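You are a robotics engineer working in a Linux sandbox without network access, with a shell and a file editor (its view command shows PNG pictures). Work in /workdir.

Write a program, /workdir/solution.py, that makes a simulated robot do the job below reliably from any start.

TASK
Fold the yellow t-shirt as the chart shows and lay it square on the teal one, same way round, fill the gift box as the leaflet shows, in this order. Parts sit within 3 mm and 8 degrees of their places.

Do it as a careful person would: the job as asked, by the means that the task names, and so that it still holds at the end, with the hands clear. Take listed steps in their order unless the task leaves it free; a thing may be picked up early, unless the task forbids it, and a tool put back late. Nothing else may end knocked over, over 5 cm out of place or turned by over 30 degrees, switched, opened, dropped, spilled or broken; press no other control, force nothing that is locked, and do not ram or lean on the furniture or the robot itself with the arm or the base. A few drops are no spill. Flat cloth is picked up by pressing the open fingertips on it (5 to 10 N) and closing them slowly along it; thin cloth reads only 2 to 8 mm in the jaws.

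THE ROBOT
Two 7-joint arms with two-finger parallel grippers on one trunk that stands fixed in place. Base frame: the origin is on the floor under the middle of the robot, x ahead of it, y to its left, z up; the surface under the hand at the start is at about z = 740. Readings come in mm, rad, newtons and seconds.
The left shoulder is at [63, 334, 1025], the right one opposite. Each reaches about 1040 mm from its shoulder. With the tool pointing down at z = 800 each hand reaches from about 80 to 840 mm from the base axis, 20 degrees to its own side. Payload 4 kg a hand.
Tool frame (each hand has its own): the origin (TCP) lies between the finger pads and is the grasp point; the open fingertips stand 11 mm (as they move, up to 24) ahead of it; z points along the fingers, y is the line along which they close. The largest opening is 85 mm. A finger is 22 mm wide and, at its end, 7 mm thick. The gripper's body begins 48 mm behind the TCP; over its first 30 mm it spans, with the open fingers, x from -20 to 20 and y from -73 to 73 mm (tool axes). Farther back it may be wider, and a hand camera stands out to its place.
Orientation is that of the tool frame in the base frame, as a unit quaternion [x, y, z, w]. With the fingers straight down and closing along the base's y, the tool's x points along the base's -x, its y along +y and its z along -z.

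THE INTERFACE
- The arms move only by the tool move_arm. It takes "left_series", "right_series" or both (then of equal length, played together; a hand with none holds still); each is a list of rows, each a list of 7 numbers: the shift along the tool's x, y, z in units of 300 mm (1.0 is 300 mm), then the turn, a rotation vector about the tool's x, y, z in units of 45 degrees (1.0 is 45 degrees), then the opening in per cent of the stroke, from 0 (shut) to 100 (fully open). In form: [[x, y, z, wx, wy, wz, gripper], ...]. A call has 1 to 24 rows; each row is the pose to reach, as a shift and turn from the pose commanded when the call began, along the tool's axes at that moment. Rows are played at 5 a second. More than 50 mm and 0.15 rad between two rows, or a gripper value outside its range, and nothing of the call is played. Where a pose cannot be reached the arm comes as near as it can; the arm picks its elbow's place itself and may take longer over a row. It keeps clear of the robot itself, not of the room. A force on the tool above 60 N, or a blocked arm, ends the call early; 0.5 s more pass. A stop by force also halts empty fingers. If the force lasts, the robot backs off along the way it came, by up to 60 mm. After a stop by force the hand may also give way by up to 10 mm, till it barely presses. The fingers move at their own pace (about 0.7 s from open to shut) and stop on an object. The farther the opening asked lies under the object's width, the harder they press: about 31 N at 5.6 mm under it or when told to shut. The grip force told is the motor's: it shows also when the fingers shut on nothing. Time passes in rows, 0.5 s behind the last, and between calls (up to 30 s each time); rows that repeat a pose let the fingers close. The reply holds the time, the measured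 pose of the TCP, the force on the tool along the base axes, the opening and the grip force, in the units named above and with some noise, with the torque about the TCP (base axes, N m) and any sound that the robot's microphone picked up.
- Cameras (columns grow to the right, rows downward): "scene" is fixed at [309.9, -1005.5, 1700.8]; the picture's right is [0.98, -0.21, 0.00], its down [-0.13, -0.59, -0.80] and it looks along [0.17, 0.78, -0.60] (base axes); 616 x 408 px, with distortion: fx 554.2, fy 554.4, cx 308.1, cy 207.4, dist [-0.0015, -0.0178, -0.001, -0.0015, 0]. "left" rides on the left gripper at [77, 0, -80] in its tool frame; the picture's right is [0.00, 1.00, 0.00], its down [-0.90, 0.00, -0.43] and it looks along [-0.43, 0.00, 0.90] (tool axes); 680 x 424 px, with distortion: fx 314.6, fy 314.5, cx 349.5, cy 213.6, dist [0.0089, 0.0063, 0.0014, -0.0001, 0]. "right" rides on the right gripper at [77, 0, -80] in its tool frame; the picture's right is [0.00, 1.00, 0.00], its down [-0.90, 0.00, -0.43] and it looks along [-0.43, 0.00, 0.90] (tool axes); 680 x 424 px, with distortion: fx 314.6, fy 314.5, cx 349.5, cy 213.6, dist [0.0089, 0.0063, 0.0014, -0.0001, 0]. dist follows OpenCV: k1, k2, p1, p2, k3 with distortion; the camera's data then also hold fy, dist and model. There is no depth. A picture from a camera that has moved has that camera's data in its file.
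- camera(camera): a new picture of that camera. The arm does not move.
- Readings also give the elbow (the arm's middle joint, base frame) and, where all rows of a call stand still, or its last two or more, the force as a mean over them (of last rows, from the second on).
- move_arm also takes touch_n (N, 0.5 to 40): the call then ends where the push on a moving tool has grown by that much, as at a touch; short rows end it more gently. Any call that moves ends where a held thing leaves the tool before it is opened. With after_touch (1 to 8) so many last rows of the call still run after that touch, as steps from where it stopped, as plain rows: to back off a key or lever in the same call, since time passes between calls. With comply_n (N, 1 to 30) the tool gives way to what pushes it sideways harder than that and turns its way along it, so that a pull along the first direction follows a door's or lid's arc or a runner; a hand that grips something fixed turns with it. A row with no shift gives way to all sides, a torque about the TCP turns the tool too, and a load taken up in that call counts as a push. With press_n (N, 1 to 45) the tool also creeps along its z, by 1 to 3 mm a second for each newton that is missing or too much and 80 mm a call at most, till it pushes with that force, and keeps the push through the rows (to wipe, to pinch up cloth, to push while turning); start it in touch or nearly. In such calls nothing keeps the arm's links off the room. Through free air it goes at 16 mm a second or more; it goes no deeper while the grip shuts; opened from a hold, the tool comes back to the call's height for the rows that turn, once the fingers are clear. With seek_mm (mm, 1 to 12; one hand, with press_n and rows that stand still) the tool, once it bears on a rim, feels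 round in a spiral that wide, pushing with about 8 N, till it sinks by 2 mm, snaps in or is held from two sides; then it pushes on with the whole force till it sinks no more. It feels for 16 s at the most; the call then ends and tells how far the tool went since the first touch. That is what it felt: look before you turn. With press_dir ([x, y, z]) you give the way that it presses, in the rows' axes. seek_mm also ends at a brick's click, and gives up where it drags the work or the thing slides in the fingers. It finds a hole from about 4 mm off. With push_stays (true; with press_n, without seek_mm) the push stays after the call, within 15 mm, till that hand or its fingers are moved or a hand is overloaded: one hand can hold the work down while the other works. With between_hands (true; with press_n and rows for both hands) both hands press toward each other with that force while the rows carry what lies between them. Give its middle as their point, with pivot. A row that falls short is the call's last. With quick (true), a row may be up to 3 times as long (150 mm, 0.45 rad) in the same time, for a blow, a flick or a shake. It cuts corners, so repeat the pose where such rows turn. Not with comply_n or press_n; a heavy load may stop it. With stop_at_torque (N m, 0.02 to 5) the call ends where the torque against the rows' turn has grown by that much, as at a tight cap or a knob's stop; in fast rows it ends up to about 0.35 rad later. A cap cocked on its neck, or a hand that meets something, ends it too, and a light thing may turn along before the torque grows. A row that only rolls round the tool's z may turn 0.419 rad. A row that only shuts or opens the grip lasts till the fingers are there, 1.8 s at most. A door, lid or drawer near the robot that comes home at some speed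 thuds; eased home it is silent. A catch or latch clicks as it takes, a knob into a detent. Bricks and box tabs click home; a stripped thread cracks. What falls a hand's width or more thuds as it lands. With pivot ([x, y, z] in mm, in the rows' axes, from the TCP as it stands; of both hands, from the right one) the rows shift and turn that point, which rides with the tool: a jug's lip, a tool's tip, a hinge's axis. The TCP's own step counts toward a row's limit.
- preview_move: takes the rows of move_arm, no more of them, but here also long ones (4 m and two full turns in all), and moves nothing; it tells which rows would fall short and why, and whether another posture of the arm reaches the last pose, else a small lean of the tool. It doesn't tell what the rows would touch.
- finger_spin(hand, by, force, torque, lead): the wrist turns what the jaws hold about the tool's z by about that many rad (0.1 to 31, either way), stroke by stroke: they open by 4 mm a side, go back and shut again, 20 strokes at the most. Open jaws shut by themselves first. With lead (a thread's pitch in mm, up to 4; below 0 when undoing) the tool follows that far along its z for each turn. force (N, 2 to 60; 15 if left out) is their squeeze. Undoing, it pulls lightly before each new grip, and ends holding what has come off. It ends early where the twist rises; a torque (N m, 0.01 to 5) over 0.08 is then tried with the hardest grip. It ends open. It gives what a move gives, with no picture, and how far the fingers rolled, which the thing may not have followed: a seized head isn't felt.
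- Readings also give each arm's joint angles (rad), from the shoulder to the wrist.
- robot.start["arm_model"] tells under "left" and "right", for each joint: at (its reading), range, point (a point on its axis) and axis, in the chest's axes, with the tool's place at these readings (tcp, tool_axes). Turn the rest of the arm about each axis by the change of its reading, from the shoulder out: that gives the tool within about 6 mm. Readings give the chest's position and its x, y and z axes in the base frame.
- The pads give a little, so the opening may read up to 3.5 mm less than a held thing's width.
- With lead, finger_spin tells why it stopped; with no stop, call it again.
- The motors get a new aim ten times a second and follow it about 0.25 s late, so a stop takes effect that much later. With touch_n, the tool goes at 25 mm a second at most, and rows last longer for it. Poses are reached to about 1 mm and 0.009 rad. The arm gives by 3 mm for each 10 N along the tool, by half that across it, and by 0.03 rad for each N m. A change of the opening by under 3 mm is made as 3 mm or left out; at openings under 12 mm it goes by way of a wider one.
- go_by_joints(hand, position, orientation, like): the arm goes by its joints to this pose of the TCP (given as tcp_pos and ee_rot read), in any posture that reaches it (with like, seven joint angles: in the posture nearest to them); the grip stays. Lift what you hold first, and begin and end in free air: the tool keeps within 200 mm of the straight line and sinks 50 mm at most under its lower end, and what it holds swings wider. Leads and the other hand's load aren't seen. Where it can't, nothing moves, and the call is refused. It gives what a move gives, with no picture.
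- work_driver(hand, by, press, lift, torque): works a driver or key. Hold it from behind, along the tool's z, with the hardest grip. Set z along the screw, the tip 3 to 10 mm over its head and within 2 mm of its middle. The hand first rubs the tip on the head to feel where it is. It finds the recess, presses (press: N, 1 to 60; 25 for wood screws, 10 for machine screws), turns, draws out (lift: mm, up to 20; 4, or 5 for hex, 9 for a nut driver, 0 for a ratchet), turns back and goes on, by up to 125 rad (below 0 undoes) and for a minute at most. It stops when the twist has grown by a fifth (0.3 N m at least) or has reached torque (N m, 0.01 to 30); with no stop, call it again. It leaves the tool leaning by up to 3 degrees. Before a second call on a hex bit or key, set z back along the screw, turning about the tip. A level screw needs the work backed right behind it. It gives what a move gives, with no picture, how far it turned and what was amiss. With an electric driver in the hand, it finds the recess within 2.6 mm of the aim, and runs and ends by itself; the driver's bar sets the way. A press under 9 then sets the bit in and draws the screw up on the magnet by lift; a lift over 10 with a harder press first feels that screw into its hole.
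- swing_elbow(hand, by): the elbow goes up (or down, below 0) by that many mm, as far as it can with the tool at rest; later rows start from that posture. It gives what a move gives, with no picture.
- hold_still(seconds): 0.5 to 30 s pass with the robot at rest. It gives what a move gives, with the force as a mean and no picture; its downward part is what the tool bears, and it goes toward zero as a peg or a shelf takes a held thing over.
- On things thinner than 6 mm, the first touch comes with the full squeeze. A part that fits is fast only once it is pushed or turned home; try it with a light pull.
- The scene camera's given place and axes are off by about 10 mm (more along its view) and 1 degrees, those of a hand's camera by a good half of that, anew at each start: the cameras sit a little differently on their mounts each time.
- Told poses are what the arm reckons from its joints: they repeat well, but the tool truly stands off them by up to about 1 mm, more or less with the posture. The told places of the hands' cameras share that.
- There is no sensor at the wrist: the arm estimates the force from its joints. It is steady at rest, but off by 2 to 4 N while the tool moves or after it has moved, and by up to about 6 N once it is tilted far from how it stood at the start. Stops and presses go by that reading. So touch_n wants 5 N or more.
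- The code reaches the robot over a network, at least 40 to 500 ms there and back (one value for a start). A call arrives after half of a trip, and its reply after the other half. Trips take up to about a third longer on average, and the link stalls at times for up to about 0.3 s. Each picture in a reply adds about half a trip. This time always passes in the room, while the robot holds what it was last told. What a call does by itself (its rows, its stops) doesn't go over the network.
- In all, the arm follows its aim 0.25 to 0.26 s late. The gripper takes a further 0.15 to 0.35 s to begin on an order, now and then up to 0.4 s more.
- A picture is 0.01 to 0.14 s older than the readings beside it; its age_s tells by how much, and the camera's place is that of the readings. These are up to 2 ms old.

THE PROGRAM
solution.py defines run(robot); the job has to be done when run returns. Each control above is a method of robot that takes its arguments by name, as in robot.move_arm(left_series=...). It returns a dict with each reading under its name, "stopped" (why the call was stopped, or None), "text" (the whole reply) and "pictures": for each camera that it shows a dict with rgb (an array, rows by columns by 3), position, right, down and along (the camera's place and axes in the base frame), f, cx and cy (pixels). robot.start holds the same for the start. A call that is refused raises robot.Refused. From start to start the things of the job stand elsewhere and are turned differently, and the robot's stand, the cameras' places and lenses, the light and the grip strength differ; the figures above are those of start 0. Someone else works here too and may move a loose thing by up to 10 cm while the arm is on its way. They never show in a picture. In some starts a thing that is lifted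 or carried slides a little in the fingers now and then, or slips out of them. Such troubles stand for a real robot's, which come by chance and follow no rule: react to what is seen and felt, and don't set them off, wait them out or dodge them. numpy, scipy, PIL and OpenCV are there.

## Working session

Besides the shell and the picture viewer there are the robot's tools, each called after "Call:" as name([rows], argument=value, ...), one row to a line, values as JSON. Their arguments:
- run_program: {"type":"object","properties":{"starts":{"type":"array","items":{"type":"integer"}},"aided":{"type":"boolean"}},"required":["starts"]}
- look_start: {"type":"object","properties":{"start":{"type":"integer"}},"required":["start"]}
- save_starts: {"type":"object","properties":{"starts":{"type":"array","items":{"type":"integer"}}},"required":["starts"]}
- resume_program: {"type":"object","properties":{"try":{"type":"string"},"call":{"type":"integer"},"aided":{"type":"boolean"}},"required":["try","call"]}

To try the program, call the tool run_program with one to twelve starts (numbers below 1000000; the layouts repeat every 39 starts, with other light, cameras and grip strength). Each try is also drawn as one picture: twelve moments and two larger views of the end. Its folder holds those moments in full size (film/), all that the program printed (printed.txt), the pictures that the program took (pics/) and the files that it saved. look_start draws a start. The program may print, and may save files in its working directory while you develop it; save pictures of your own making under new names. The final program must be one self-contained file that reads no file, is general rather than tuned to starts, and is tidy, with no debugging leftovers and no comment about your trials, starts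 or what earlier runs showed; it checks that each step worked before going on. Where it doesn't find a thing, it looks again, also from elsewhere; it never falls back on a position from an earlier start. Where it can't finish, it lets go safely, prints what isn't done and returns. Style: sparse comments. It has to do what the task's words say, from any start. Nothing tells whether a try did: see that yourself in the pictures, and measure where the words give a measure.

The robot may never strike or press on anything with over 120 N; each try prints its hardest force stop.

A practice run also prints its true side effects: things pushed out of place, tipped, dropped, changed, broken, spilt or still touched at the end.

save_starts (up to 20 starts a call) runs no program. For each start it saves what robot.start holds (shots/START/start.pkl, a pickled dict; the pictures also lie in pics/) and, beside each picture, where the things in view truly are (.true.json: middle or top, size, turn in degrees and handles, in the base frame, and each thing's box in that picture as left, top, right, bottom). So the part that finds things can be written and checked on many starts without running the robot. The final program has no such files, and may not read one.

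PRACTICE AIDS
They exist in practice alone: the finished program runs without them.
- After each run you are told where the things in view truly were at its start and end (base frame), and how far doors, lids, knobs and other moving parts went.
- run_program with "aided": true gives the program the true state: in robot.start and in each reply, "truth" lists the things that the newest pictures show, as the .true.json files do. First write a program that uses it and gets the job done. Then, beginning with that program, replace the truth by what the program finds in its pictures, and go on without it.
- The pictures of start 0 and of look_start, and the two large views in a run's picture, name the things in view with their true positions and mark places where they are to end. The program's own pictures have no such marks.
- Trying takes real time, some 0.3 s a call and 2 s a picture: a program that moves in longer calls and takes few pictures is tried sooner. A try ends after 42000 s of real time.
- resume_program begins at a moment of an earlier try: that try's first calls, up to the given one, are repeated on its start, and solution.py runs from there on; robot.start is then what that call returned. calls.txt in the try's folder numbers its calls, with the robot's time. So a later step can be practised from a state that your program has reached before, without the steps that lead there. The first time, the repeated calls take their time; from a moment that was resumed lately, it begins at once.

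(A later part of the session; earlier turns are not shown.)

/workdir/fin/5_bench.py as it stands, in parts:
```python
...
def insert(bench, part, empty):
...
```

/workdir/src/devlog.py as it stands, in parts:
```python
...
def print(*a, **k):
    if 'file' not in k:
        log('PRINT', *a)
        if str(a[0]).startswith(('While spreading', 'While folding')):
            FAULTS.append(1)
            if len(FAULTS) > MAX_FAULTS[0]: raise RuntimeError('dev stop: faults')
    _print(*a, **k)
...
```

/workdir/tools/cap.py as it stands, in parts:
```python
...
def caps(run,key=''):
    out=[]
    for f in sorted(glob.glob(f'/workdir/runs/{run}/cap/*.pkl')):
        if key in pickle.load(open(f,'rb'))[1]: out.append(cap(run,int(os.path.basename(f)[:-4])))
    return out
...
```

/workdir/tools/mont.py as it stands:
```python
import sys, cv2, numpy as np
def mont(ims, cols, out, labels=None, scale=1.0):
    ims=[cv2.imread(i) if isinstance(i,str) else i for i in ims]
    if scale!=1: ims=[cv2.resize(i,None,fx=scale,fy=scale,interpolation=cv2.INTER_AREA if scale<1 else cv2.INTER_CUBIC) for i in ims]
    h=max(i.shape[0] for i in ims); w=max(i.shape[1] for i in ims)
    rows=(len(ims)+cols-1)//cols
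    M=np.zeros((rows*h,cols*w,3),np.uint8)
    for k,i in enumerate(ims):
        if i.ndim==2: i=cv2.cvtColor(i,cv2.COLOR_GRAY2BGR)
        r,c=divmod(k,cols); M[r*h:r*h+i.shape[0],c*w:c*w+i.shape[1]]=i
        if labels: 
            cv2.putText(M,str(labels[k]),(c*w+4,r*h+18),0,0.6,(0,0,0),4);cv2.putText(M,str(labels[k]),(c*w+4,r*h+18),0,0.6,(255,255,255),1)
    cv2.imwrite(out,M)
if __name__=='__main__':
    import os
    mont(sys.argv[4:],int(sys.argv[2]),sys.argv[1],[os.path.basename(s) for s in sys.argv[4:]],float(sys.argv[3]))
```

View /workdir/view/a.png

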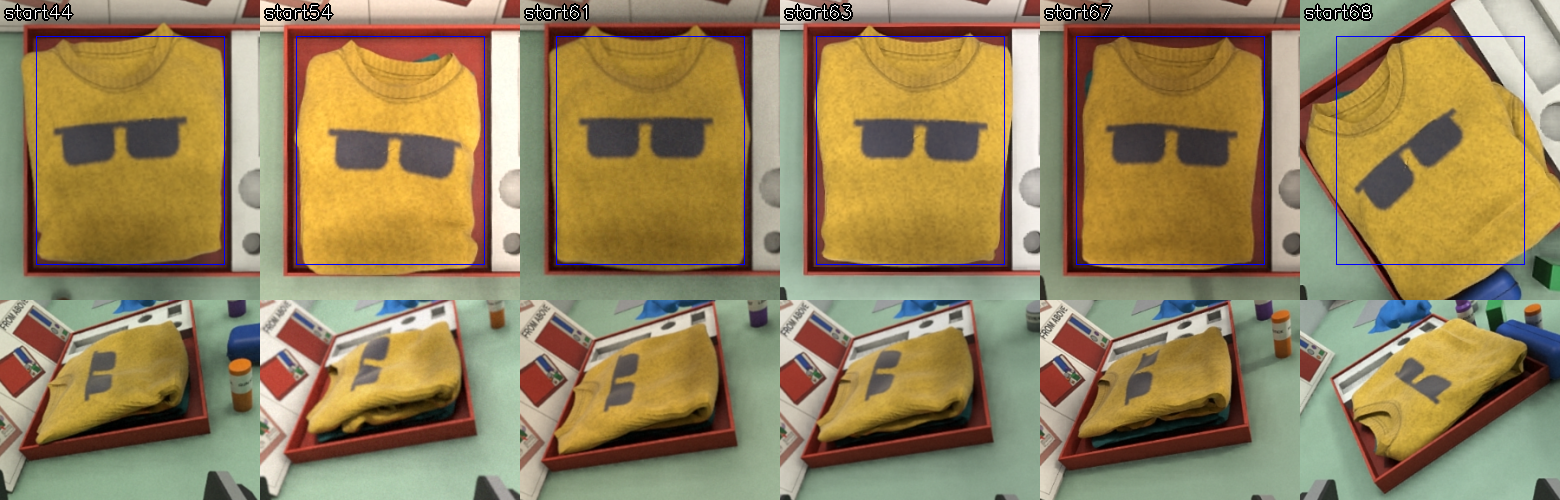

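```bash
cd /workdir && awk '/STEP fold_side/{f=1} f' runs/034_start54/log.txt | awk '/overhang [0-9]/{print; exit} {print}' | cut -c1-230; grep -n 'find_box' runs/034_start54/log.txt
```

```text
STEP fold_side call 103
   sides [[131, -151], [207, -186], [162, -161], [160, -160], [161, -161]] ends -218.0 221.0 area 140324 [492.0, 327.6, 0.0] -1.26 [[708, 485, 748], [704, 185, 750], [400, 169, 741], [414, 542, 742], [288, 331, 742]] 770.0 0.93
104 preview every row is in reach
    choose ('left', 15, -1, 36) ('right', 78, 59, 44)
105 t190 r1160 move pinch:1091<fold_side:1280 | l [693.3, 471.4, 814.0] F[-1, -1, 0] w34.0 g0 e1315 | r [385.4, 511.8, 812.6] F[-1, -2, 0] w34.3 g0 e1153
106 t190 r1161 came <genexpr>:1092<pinch:1092 left
    change 0.03
107 t190 r1161 came <genexpr>:1092<pinch:1092 right
    change 0.02
108 t193 r1171 move nip:1078<pinch:1094 | l [693.1, 471.8, 768.3] F[0, 0, 0] w34.0 g0 e1283 | r [383.9, 511.9, 768.4] F[1, 0, -1] w34.3 g0 e1126
109 t200 r1251 move nip:1080<pinch:1094 | l [692.6, 456.8, 768.6] F[-1, 1, 0] w3.7 g5 e1287 | r [391.2, 508.1, 768.3] F[0, 1, 0] w3.1 g9 e1128
110 t200 r1265 move nip:1084<pinch:1094 | l [692.3, 456.7, 774.1] F[0, 0, -1] w3.7 g5 e1292 | r [390.9, 507.6, 773.6] F[0, 0, -2] w3.1 g9 e1133
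111 t202 r1288 move squeeze:1073<nip:1085 | l [692.4, 456.7, 774.1] F[-1, 0, -1] w3.1 g21 e1292 | r [391.1, 507.7, 773.9] F[0, 0, -2] w2.7 g21 e1133
112 t206 r1353 move follow:1232<fold_side:1281 | l [690.6, 363.3, 794.4] F[-1, 0, -1] w3.1 g21 e1318 | r [388.1, 383.1, 793.2] F[0, 1, 2] w2.7 g21 e1245
113 t206 r1355 came fold_side:1283<<lambda>:1413 left
    crease 81.0
114 t206 r1360 came fold_side:1283<<lambda>:1413 right
    crease 101.0
115 t207 r1376 move carry:1117<carry:1549 | l [690.2, 355.8, 794.2] F[-1, 2, -1] w3.1 g21 e1318 | r [387.8, 368.8, 792.8] F[0, 1, 0] w2.7 g21 e1252
116 t207 r1377 came fold_side:1283<<lambda>:1413 left
    crease 80.0
117 t207 r1380 came fold_side:1283<<lambda>:1413 right
    crease 93.0
118 t209 r1390 move carry:1117<carry:1549 | l [690.5, 350.6, 794.3] F[-1, 1, 0] w3.1 g21 e1319
119 t209 r1392 came fold_side:1283<<lambda>:1413 left
    crease 77.0
120 t209 r1396 came fold_side:1283<<lambda>:1413 right
    crease 93.0
121 t210 r1416 move leave:1123<fold_side:1288 | l [689.7, 350.2, 794.5] F[0, 0, 0] w25.2 g0 e1319 | r [387.7, 368.9, 792.7] F[0, 1, 0] w25.5 g0 e1252
122 t212 r1431 move leave:1124<fold_side:1288 | l [689.4, 310.1, 785.5] F[-1, 0, 0] w25.2 g0 e1315 | r [386.7, 329.0, 785.4] F[1, 0, -2] w25.5 g0 e1265
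123 t213 r1448 move rise:563<leave:1125 | l [688.7, 311.1, 855.5] F[-1, -1, 0] w25.2 g0 e1357 | r [387.0, 329.1, 856.4] F[0, -1, 0] w25.5 g0 e1310
124 t217 r1451 move travel:578<overlook:1004 | l [422.8, 327.7, 1270.5] F[-1, 0, -1] w85.3 g0 e1445 | r [409.7, -72.4, 1039.4] F[0, 3, -1] w85.3 g0 e1425
125 t217 r1451 came overlook:1005<seen:1406 left
STEP fold_side call 125
   sides [[89, -145], [86, -185], [85, -159], [83, -157], [81, -157]] ends -215.0 221.0 area 104721 [492.0, 327.6, 0.0] -1.26 [[704, 344, 758], [706, 188, 750], [402, 169, 741], [400, 403, 770], [289, 332, 742]] 787.0 0.71
126 preview every row is in reach
    choose ('left', 5, -1, 12) ('right', 8, -1, 4)
127 t222 r1455 move pinch:1091<fold_side:1280 | l [703.5, 180.0, 812.9] F[-1, 0, 0] w34.3 g0 e1279 | r [365.5, 151.3, 812.3] F[1, -1, 0] w33.7 g0 e1310
128 t222 r1456 came <genexpr>:1092<pinch:1092 left
    change 0.02
129 t222 r1456 came <genexpr>:1092<pinch:1092 right
    change 0.03
130 t224 r1465 move nip:1078<pinch:1094 | l [703.0, 180.1, 767.9] F[1, 1, 2] w34.3 g0 e1256 | r [365.8, 151.3, 767.3] F[0, 0, 0] w33.7 g0 e1288
131 t230 r1564 move nip:1080<pinch:1094 | l [703.4, 195.0, 769.2] F[0, -1, 0] w2.4 g20 e1261 | r [366.2, 165.9, 767.5] F[-1, 0, 1] w4.4 g21 e1281
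132 t231 r1574 move nip:1084<pinch:1094 | l [703.2, 195.2, 774.8] F[0, 0, -1] w2.4 g21 e1264 | r [365.8, 165.6, 772.8] F[0, 0, -1] w4.4 g21 e1284
133 t234 r1612 move follow:1232<fold_side:1281 | l [705.8, 276.8, 794.6] F[0, -2, 0] w2.4 g21 e1282 | r [364.2, 261.1, 792.4] F[1, -1, -1] w4.1 g20 e1269
134 t234 r1613 came fold_side:1283<<lambda>:1414 left
    crease 85.0
135 t234 r1616 came fold_side:1283<<lambda>:1414 right
    crease 90.0
136 t236 r1630 move carry:1117<carry:1549 | l [706.5, 290.8, 794.4] F[0, -1, -1] w2.4 g21 e1282
137 t236 r1632 came fold_side:1283<<lambda>:1414 left
    crease 77.0
138 t236 r1635 came fold_side:1283<<lambda>:1414 right
    crease 89.0
139 t237 r1651 move leave:1123<fold_side:1288 | l [705.7, 291.5, 794.3] F[0, 0, -1] w25.5 g0 e1283 | r [365.0, 261.4, 792.1] F[0, -1, 0] w25.2 g0 e1269
140 t238 r1660 move leave:1124<fold_side:1288 | l [706.4, 330.5, 785.9] F[-1, 0, 0] w25.5 g0 e1280 | r [365.9, 300.8, 783.0] F[0, -2, 0] w25.2 g0 e1252
141 t240 r1668 move rise:563<leave:1125 | l [707.1, 331.3, 856.2] F[0, 0, 0] w25.5 g0 e1310 | r [365.3, 301.4, 855.4] F[0, 0, 0] w25.2 g0 e1298
142 t243 r1670 move travel:578<overlook:1004 | l [422.5, 327.6, 1270.6] F[0, 0, 0] w85.3 g0 e1445 | r [410.4, -72.7, 1040.0] F[1, 1, 0] w85.3 g0 e1420
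143 t243 r1670 came overlook:1005<seen:1406 left
STEP fold_hem call 143
   sides [[89, -90], [86, -90], [85, -90], [83, -86], [81, -81]] ends -214.0 222.0 area 73677 [492.0, 327.6, 0.0] -1.26 [[704, 343, 758], [709, 306, 750], [394, 291, 768], [400, 403, 770], [289, 332, 742]] 787.0 0.51
144 preview every row is in reach
    choose ('left', 15, 104, 12) ('right', 59, 29, 32)
145 t248 r1674 move pinch:1091<fold_hem:1302 | l [704.5, 389.7, 811.1] F[1, 0, 0] w34.0 g0 e1236 | r [704.6, 252.8, 812.0] F[2, 0, 1] w33.7 g0 e1139
146 t248 r1675 came <genexpr>:1092<pinch:1092 left
    change 0.06
147 t248 r1675 came <genexpr>:1092<pinch:1092 right
    change 0.04
148 t250 r1681 move nip:1078<pinch:1094 | l [704.8, 389.7, 768.6] F[0, 1, 3] w34.0 g1 e1216 | r [704.9, 252.3, 768.6] F[0, -2, 3] w34.0 g0 e1119
149 t252 r1722 move nip:1080<pinch:1094 | l [690.8, 386.5, 769.2] F[3, 0, 6] w4.1 g21 e1229 | r [697.5, 265.7, 768.8] F[1, -1, 4] w2.7 g21 e1112
150 t254 r1756 move nip:1084<pinch:1094 | l [689.7, 385.9, 772.1] F[1, 1, 0] w4.1 g21 e1231 | r [697.0, 265.4, 772.4] F[0, -1, -1] w2.7 g21 e1114
151 t258 r1827 move follow:1232<fold_hem:1303 | l [339.8, 395.1, 816.1] F[1, 0, 1] w4.1 g21 e1399 | r [340.7, 277.8, 816.6] F[0, 0, 0] w2.4 g21 e1263
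152 t259 r1853 move leave:1123<fold_hem:1304 | l [339.9, 395.3, 816.1] F[1, 0, 0] w34.0 g0 e1399 | r [340.7, 277.6, 816.3] F[0, 0, 1] w33.7 g0 e1263
153 t260 r1872 move leave:1124<fold_hem:1304 | l [295.7, 396.4, 810.7] F[1, 1, 0] w34.0 g0 e1406 | r [295.8, 278.3, 810.1] F[2, 0, -2] w33.7 g0 e1275
154 t261 r1885 move rise:563<leave:1125 | l [295.5, 396.2, 880.1] F[0, 0, -1] w34.0 g0 e1435 | r [294.8, 278.3, 880.7] F[-1, -1, -1] w33.7 g0 e1302
155 t265 r1888 move travel:578<overlook:1004 | l [343.4, 330.4, 1054.6] F[0, -1, -1] w85.3 g0 e1434 | r [410.2, -70.2, 1040.7] F[0, 1, 0] w85.3 g0 e1419
156 t265 r1889 came overlook:1005<seen:1406 left
STEP turn_over call 156
   sides [[91, -86], [89, -87], [87, -87]] ends -205.0 8.0 area 35851 [492.0, 327.6, 0.0] -1.26 [[299, 355, 745], [295, 316, 745], [396, 292, 761], [405, 406, 763], [297, 335, 742]] 788.0 0.26
157 preview every row is in reach
    choose ('left', 0, 89, 14) ('right', 0, 89, 14)
158 t269 r1893 move pinch:1091<turn_over:1319 | l [486.6, 395.3, 819.2] F[0, 0, 1] w38.8 g0 e1348 | r [482.3, 260.5, 818.6] F[1, -1, -1] w39.1 g0 e1201
159 t269 r1894 came <genexpr>:1092<pinch:1092 left
    change 0.05
160 t269 r1894 came <genexpr>:1092<pinch:1092 right
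    change 0.04
161 t270 r1906 move nip:1078<pinch:1094 | l [486.8, 395.2, 775.1] F[0, 0, 2] w39.1 g0 e1323 | r [482.9, 259.3, 774.3] F[0, 0, 0] w39.1 g0 e1179
162 t277 r1992 move nip:1080<pinch:1094 | l [471.4, 394.8, 776.0] F[1, 0, 2] w6.5 g17 e1330 | r [467.6, 260.5, 775.6] F[1, 0, 2] w7.1 g17 e1189
163 t278 r2007 move nip:1084<pinch:1094 | l [470.8, 395.2, 780.7] F[-1, 0, -2] w6.5 g17 e1333 | r [467.5, 260.3, 779.8] F[0, 0, 0] w7.1 g17 e1192
164 t279 r2031 move carry:1117<carry:1549 | l [421.4, 396.7, 910.4] F[2, -1, -1] w6.5 g17 e1409 | r [417.5, 260.6, 910.7] F[2, 0, -1] w7.1 g16 e1271
165 t281 r2057 move carry:1117<carry:1549 | l [381.2, 397.5, 1097.3] F[0, 0, -2] w6.5 g16 e1443 | r [377.2, 262.1, 1096.5] F[-1, 0, -1] w7.1 g16 e1304
166 t284 r2089 move carry:1117<carry:1549 | l [654.8, 91.4, 1074.9] F[0, 1, -1] w6.1 g17 e1325 | r [653.8, -42.7, 1074.3] F[1, 1, 0] w7.1 g17 e1299
167 t286 r2116 move carry:1117<carry:1549 | l [777.4, 91.8, 1005.9] F[-1, 1, -1] w6.1 g16 e1287 | r [777.3, -43.5, 1005.5] F[0, 0, -1] w6.8 g16 e1257
168 t286 r2117 came carry:1551<bring:1328 scene
   hang [[785, 60, 803], [786, -7, 799], [785, -14, 891], [782, 96, 875], [814, 17, 782]] 1006.0 0.08
169 t289 r2156 move carry:1117<carry:1549 | l [685.6, 92.1, 914.4] F[0, 1, 0] w6.1 g16 e1266 | r [684.2, -42.9, 913.5] F[2, 0, 0] w6.8 g17 e1234
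170 t290 r2183 move carry:1117<carry:1549 | l [583.3, 91.7, 821.8] F[2, 0, 1] w6.1 g16 e1306 | r [582.3, -43.2, 820.8] F[1, -1, 1] w6.8 g16 e1275
171 t292 r2197 move leave:1123<turn_over:1336 | l [583.5, 91.7, 821.8] F[2, 0, 1] w34.0 g0 e1306 | r [582.3, -43.3, 820.4] F[0, -1, 1] w34.0 g0 e1273
172 t293 r2208 move leave:1124<turn_over:1336 | l [538.4, 92.3, 828.1] F[1, 0, 0] w34.0 g0 e1333 | r [537.2, -43.3, 827.4] F[0, -2, -1] w34.0 g0 e1299
173 t294 r2213 move rise:563<leave:1125 | l [539.0, 92.8, 897.9] F[0, 1, -1] w34.0 g0 e1359 | r [538.0, -43.4, 897.5] F[1, -1, 0] w34.0 g0 e1327
174 t299 r2216 move final_looks:1553<overhang:1558 | l [576.5, 301.4, 907.5] F[0, 0, 0] w85.3 g0 e1261 | r [583.2, 21.3, 1021.2] F[0, -1, -2] w85.3 g0 e1374
175 t300 r2217 move final_looks:1553<overhang:1558 | l [578.6, 310.2, 908.1] F[-2, 0, 2] w85.3 g0 e1246 | r [585.4, 24.6, 1026.5] F[-1, -2, -3] w85.3 g0 e1373
176 t300 r2218 came final_looks:1554<overhang:1558 left
177 t300 r2218 came final_looks:1554<overhang:1558 right
END [666.3, 24.6, 0.0] [[103, -61, 1], [100, 78, 6], [-110, 78, 24], [-107, -78, 22]] 810.0 [[49, 37, 8], [59, -35, 4], [-7, -34, 16], [4, 71, 25], [97, -7, 1]]
178 t305 r2221 move travel:578<overhang:1422 | l [379.6, 540.4, 1040.9] F[0, -1, -1] w85.3 g0 e1438 | r [570.9, 25.2, 1024.3] F[0, -1, -1] w85.3 g0 e1385
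179 t305 r2221 came overhang:1423<overhang:1558 right
    overhang 9.5
14:    find_box [668.7, -30.1, 0.0] 0.02
18:    find_box [668.4, -31.4, 0.0] 0.0
48:    find_box [668.1, -30.7, 0.0] -0.18
78:    find_box [669.3, -30.4, 0.0] 0.03
263:    find_box [668.7, -30.4, 0.0] 0.1
303:    find_box [670.3, -30.0, 0.0] 0.09
340:    find_box [672.6, -35.3, 0.0] 0.63
374:    find_box [672.5, -37.3, 0.0] 0.8
406:    find_box [673.0, -37.5, 0.0] 0.66
```

```bash
cd /workdir && cat tools/steps.py; rm -f view/a.png; python3 tools/steps.py 034
```

```text
exec(open('/workdir/tools/cap.py').read().split("import os\nif __name__")[0])
import re
rows=[]
for run in sorted(glob.glob('/workdir/runs/%s_*'%sys.argv[1])):
    L=open(run+'/log.txt').read(); run=os.path.basename(run)
    st=re.findall(r'STEP (fold_side|fold_hem|turn_over) call (\d+)\n.*?area \d+ \[(\S+), (\S+), 0.0\] (\S+).*?(\S+) \S+\n',L)
    row=[]
    for name,n,x,y,yaw,top in [st[0],[s for s in st if s[0]=='fold_hem'][0],st[-1]] if len(st)>3 else []:
        v=cap(run,int(n)); f=Frame((float(x),float(y)),float(yaw)); w=260 if name=='fold_side' else 125
        S,T=np.mgrid[240:-240:-1.5,w:-w:-1.5]; im=v.sample(v.rgb,f.point(S,T,750)).copy()
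        cv2.putText(im,run.split('start')[1]+' '+top,(2,12),0,0.45,(0,0,0),1); row.append(im)
    if row: rows.append(np.hstack(row))
show(rows,2)
```

View /workdir/view/a.png

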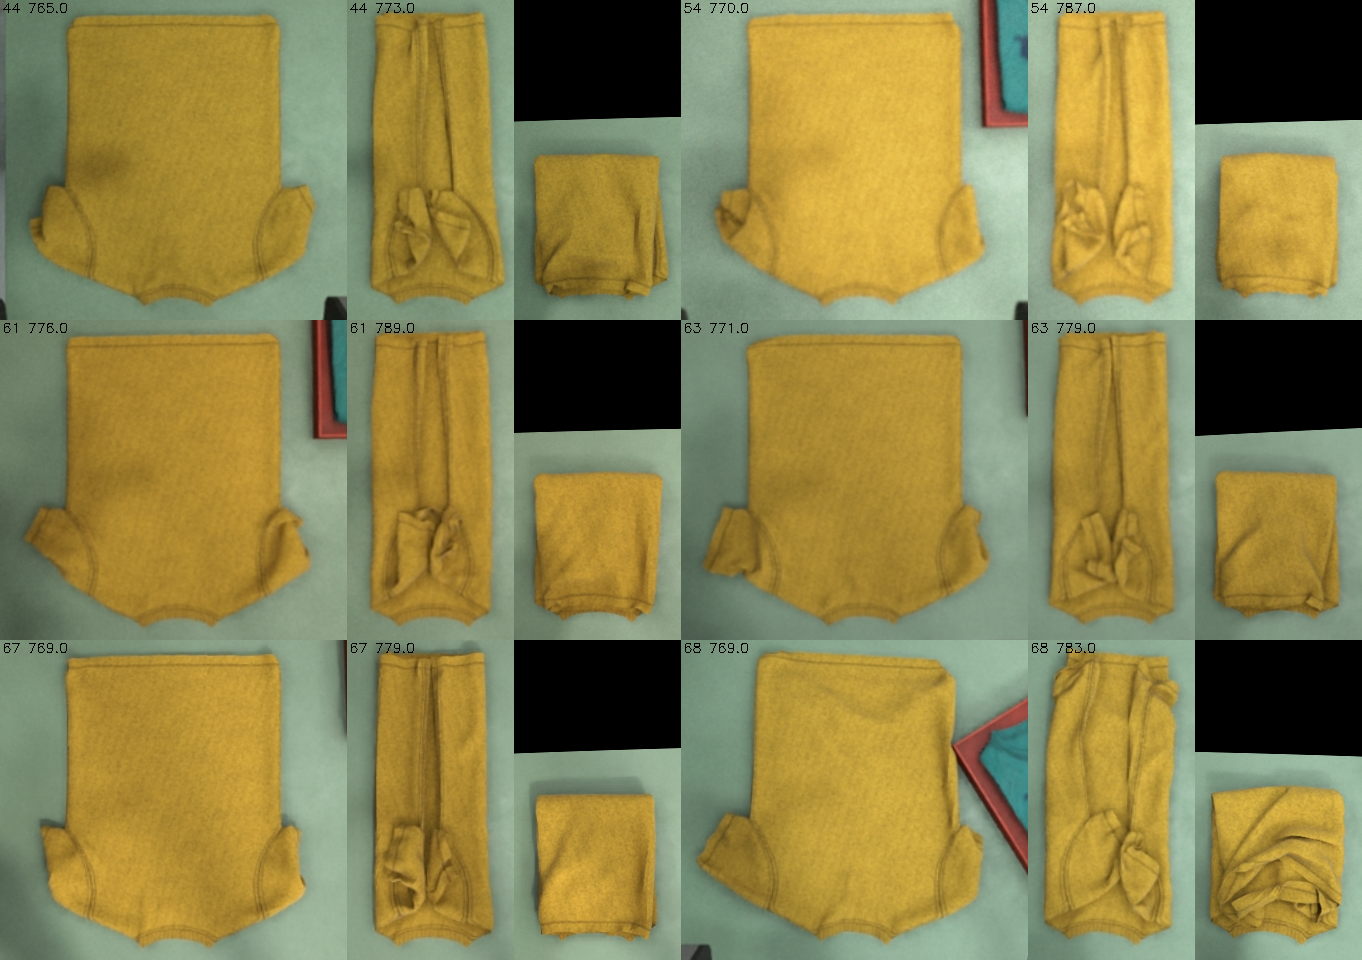

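```bash
cd /workdir && cat > tools/t20.py <<'E'
import sys; sys.argv=sys.argv[:1]
sys.path.insert(0,'/workdir/tools')
from cap import *
for r in ('034_start61','034_start54'):
    v=caps(r,'overhang')[-1]
    for k,x in v.truth.items():
        if 'shirt' in k: print(r,x)
E
python3 tools/t20.py; grep -h '^END' runs/03[034]*/log.txt; grep -h ' hang ' runs/03[034]*/log.txt; sed -n '/^179 /,$p' runs/034_start54/log.txt | grep -v find_part | cut -c1-200 | sed -n 30,75p
```

```text
034_start61 {'name': 'yellow t-shirt', 'centre': [704.0, -74.0, 780.0], 'corners': [[825.0, -158.0, 771.0], [820.0, 30.0, 769.0], [614.0, 16.0, 792.0], [609.0, -161.0, 789.0]], 'top_z': 803.0, 'own_corners': [[781.0, -30.0, 769.0], [763.0, -128.0, 777.0], [730.0, -125.0, 778.0], [714.0, -58.0, 778.0]], 'lies_open': 0.31, 'neck': [833.0, -68.0, 766.0]}
034_start61 {'name': 'folded teal t-shirt', 'centre': [717.0, -75.0, 754.0], 'size': [189.0, 229.0, 21.0], 'yaw': -90.0, 'tilt': 0, 'foot_top_z': [744.0, 765.0]}
034_start54 {'name': 'yellow t-shirt', 'centre': [646.0, 28.0, 783.0], 'corners': [[770.0, -37.0, 766.0], [767.0, 103.0, 771.0], [556.0, 103.0, 789.0], [559.0, -54.0, 787.0]], 'top_z': 810.0, 'own_corners': [[716.0, 62.0, 773.0], [726.0, -11.0, 769.0], [659.0, -10.0, 781.0], [671.0, 96.0, 790.0]], 'lies_open': 0.26, 'neck': [764.0, 17.0, 766.0]}
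034_start54 {'name': 'folded teal t-shirt', 'centre': [667.0, 25.0, 754.0], 'size': [189.0, 229.0, 21.0], 'yaw': -90.0, 'tilt': 0, 'foot_top_z': [744.0, 765.0]}
END [713.0, -73.9, 0.0] [[84, -90, 2], [82, 95, 9], [-122, 77, 23], [-120, -83, 28]] 805.0 [[65, 52, 10], [50, -44, 10], [-1, -64, 20], [-1, -17, 19], [96, 7, 1]]
END [667.0, -325.8, 0.0] [[100, -98, 5], [107, 88, 14], [-109, 78, 23], [-102, -80, 31]] 800.0 [[80, 39, 9], [79, -41, 4], [25, -13, 5], [35, -35, 18], [112, 0, 1]]
END [715.2, 24.3, 0.0] [[109, -73, 10], [93, 103, 1], [-107, 73, 28], [-106, -74, 20]] 803.0 [[77, 29, 6], [68, -40, 6], [20, -28, 14], [39, 27, 14], [105, 25, 1]]
END [764.7, -122.8, 0.0] [[104, -75, 10], [73, 97, 3], [-103, 76, 21], [-101, -81, 24]] 806.0 [[90, 42, 8], [74, -38, 4], [15, -56, 19], [-6, -3, 6], [99, 14, 7]]
END [668.0, -124.6, 0.0] [[101, -77, 6], [90, 92, 5], [-111, 81, 17], [-104, -80, 16]] 804.0 [[69, 31, 7], [66, -33, 4], [18, -30, 16], [31, 18, 17], [104, 4, 1]]
END [716.1, -25.0, 0.0] [[116, 72, 12], [-95, 84, 22], [-98, -79, 28], [99, -103, 1]] 808.0 [[58, 39, 5], [69, -53, 6], [15, -44, 21], [39, 44, 18], [114, -25, 0]]
END [765.6, -25.7, 0.0] [[97, 59, 5], [-101, 77, 13], [-105, -80, 30], [106, -65, 2]] 813.0 [[58, 17, 4], [77, -47, 6], [-2, -38, 20], [-10, 79, 10], [95, -10, 1]]
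END [667.7, -222.5, 0.0] [[95, -74, 1], [90, 94, 7], [-103, 80, 16], [-96, -83, 6]] 810.0 [[73, 40, 5], [50, -31, 7], [22, -48, 14], [2, 2, 19], [99, 14, 1]]
END [764.5, -225.0, 0.0] [[108, -92, 4], [97, 111, 7], [-101, 85, 28], [-92, -85, 29]] 803.0 [[83, 45, 9], [78, -39, 6], [26, -38, 18], [16, 67, 15], [118, 17, 0]]
END [666.3, 24.6, 0.0] [[103, -61, 1], [100, 78, 6], [-110, 78, 24], [-107, -78, 22]] 810.0 [[49, 37, 8], [59, -35, 4], [-7, -34, 16], [4, 71, 25], [97, -7, 1]]
END [717.0, -77.3, 0.0] [[107, -80, 6], [102, 107, 4], [-103, 93, 27], [-108, -83, 24]] 803.0 [[63, 47, 4], [45, -50, 12], [12, -47, 13], [-3, 19, 13], [115, 9, 1]]
END [765.6, -126.3, 0.0] [[107, 89, 10], [-98, 87, 28], [-107, -79, 20], [108, -97, 6]] 801.0 [[68, 45, 5], [74, -37, 4], [9, -18, 14], [50, 32, 17], [115, -7, 1]]
END [762.9, -125.0, 0.0] [[113, 76, 7], [-103, 82, 26], [-104, -76, 21], [101, -92, 5]] 804.0 [[60, 26, 11], [74, -40, 7], [6, -13, 9], [26, 58, 14], [113, -2, 1]]
END [554.7, 40.4, 0.0] [[135, -7, 10], [21, 136, -9], [-144, 12, 26], [-36, -133, 16]] 811.0 [[16, 76, 5], [75, -71, 0], [68, -35, 4], [15, 0, 18], [80, 75, 1]]
   hang [[812, -32, 793], [811, -116, 813], [819, -144, 886], [827, -94, 898], [845, -73, 789]] 1010.0 0.08
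   hang [[780, -290, 786], [775, -362, 785], [765, -339, 850], [793, -361, 857], [808, -323, 781]] 996.0 0.09
   hang [[825, 53, 789], [833, -7, 798], [824, -4, 867], [828, 51, 844], [861, 46, 786]] 1005.0 0.08
   hang [[863, -85, 784], [854, -155, 792], [874, -186, 866], [864, -128, 902], [888, -112, 797]] 1002.0 0.09
   hang [[757, -95, 792], [767, -153, 797], [775, -152, 864], [772, -107, 850], [787, -123, 777]] 1000.0 0.08
   hang [[818, 16, 795], [818, -60, 793], [820, -60, 860], [839, 29, 846], [850, -30, 778]] 1002.0 0.09
   hang [[862, -5, 804], [855, -54, 793], [869, -56, 891], [868, 57, 901], [891, -31, 795]] 1012.0 0.08
   hang [[781, -182, 786], [768, -249, 794], [780, -271, 850], [771, -216, 876], [803, -210, 787]] 1000.0 0.08
   hang [[885, -182, 790], [885, -260, 794], [884, -272, 854], [876, -154, 865], [910, -215, 780]] 997.0 0.09
   hang [[785, 60, 803], [786, -7, 799], [785, -14, 891], [782, 96, 875], [814, 17, 782]] 1006.0 0.08
   hang [[832, -28, 801], [828, -118, 812], [828, -120, 864], [839, -55, 909], [857, -71, 781]] 1009.0 0.09
   hang [[890, -80, 799], [879, -157, 793], [874, -155, 875], [897, -98, 838], [906, -126, 778]] 1000.0 0.09
   hang [[876, -99, 795], [884, -163, 795], [880, -144, 884], [887, -62, 850], [909, -123, 781]] 1000.0 0.09
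   hang [[641, 132, 811], [696, -10, 868], [699, 28, 869], [674, 79, 899], [695, 111, 794]] 1036.0 0.1
    seated True
204 t342 r2265 move rise:563<survey:637 | r [726.2, -137.6, 914.0] F[1, -2, 0] w58.5 g0 e1235
205 t345 r2267 move travel:578<survey:640 | l [520.0, 183.6, 1276.3] F[-1, 0, 1] w85.3 g0 e1437 | r [521.8, -146.4, 1276.8] F[1, -1, 0] w85.3 g0 e1432
206 t345 r2267 came survey:641<fill_box:890 left
207 t345 r2268 came survey:641<fill_box:890 right
    find_box [670.3, -30.0, 0.0] 0.09
208 t351 r2272 move travel:578<take:799 | l [379.7, 539.8, 1040.4] F[1, 0, 0] w85.3 g0 e1438
209 t354 r2274 move hover:710<inspect:724 | r [321.8, -44.9, 881.4] F[2, 1, -1] w85.3 g0 e1410
210 t354 r2274 came inspect:725<take:801 right
211 t355 r2275 move grasp:748<take:806 | r [322.6, -45.7, 819.5] F[-1, 0, -1] w64.3 g0 e1386
212 t357 r2276 move lower:715<grasp:749 | r [322.5, -45.1, 785.1] F[0, -1, 1] w64.3 g0 e1369
213 t359 r2278 move clamp:740<grasp:750 | r [322.4, -45.2, 785.0] F[-1, 0, 1] w39.1 g20 e1369
214 t361 r2279 move hover:710<grasp:754 | r [323.3, -45.1, 916.9] F[2, -1, -2] w39.1 g20 e1419
215 t363 r2281 move hover:710<sight_box:840 | r [581.3, -182.2, 915.2] F[-1, 1, -2] w39.1 g20 e1358
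216 t364 r2282 move hover:710<sight_box:841 | r [581.4, -181.9, 914.9] F[0, 1, -3] w39.1 g20 e1358
217 t364 r2283 came sight_box:842<insert:876 right
    fit_box [671.0, -30.4, 0.0] 0.26 171
218 t365 r2284 move hover:710<sight_box:840 | r [631.7, -111.8, 915.1] F[-1, -1, -1] w39.1 g20 e1310
219 t366 r2285 move hover:710<sight_box:841 | r [631.8, -112.0, 851.7] F[-1, 0, -2] w39.1 g20 e1291
220 t366 r2286 came sight_box:842<insert:876 right
    fit_box [671.3, -29.6, 0.0] 0.39 95
221 t368 r2287 move seat:854<insert:876 | r [631.4, -112.0, 822.4] F[2, -1, -1] w39.1 g21 e1280
222 t370 r2289 move lower:715<seat:856 | r [630.8, -111.2, 804.4] F[2, -1, 0] w39.1 g20 e1272 !! stopped in row 10 (right hand): the force on the tool changed by as much as was asked; the commanded po
223 t372 r2295 move lower:715<seat:856 | r [631.6, -111.0, 804.2] F[0, -1, 0] w39.1 g20 e1272 !! stopped in row 4 (right hand): the force on the tool changed by as much as was asked; the commanded pos
224 t373 r2298 move lower:715<seat:856 | r [631.5, -111.4, 804.2] F[0, 0, 1] w39.1 g20 e1272 !! stopped in row 4 (right hand): the force on the tool changed by as much as was asked; the commanded pose
225 t380 r2321 move seat:864<insert:876 | r [632.6, -115.4, 790.0] F[1, 0, 1] w39.1 g20 e1267 !! the right tool went since the first touch: [1.2, -4.5, -13.8] / stopped in row 3 (right hand): it sank 
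226 t381 r2322 move let_go:759<insert:881 | r [632.6, -115.4, 790.0] F[1, 0, 1] w47.3 g0 e1267
227 t382 r2323 move let_go:761<insert:881 | r [632.9, -115.3, 815.0] F[0, 0, -3] w47.3 g0 e1279
228 t384 r2323 move hover:710<let_go:762 | r [632.4, -115.6, 880.4] F[-1, 0, -2] w47.3 g0 e1303
229 t384 r2324 move rise:563<survey:637 | r [632.6, -115.6, 914.9] F[0, 1, -1] w47.3 g0 e1312
230 t387 r2325 move travel:578<survey:640 | l [519.6, 184.9, 1276.0] F[-1, -1, 0] w85.3 g0 e1437 | r [519.8, -145.4, 1276.5] F[1, 0, -1] w85.3 g0 e1433
231 t387 r2326 came survey:641<fill_box:890 left
232 t387 r2327 came survey:641<fill_box:890 right
    find_box [672.6, -35.3, 0.0] 0.63
233 t392 r2330 move travel:578<take:799 | l [379.3, 540.0, 1039.8] F[1, 0, 1] w85.3 g0 e1438
234 t394 r2331 move hover:710<inspect:724 | r [468.7, -179.4, 879.9] F[1, 0, 0] w85.3 g0 e1396
235 t394 r2332 came inspect:725<take:801 right
236 t396 r2333 move grasp:748<take:806 | r [470.1, -179.3, 871.0] F[1, -1, 1] w52.4 g0 e1392
237 t399 r2335 move lower:715<grasp:749 | r [470.4, -179.7, 803.0] F[1, 0, 1] w52.4 g0 e1363
238 t402 r2336 move clamp:740<grasp:750 | r [470.4, -179.6, 803.1] F[1, 0, 1] w27.5 g20 e1363
239 t403 r2338 move hover:710<grasp:754 | r [470.2, -178.8, 915.8] F[2, -1, -2] w27.5 g20 e1405
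240 t405 r2339 move hover:710<sight_box:840 | r [585.2, -243.7, 914.4] F[-1, 0, -1] w27.5 g20 e1364
241 t406 r2340 move hover:710<sight_box:841 | r [585.0, -243.5, 914.9] F[0, 0, -1] w27.5 g20 e1365
242 t406 r2341 came sight_box:842<insert:876 right
    fit_box [673.1, -35.7, 0.0] 0.7 115
243 t407 r2342 move hover:710<sight_box:840 | r [634.7, -172.8, 915.0] F[-1, 0, -2] w27.5 g20 e1322
```

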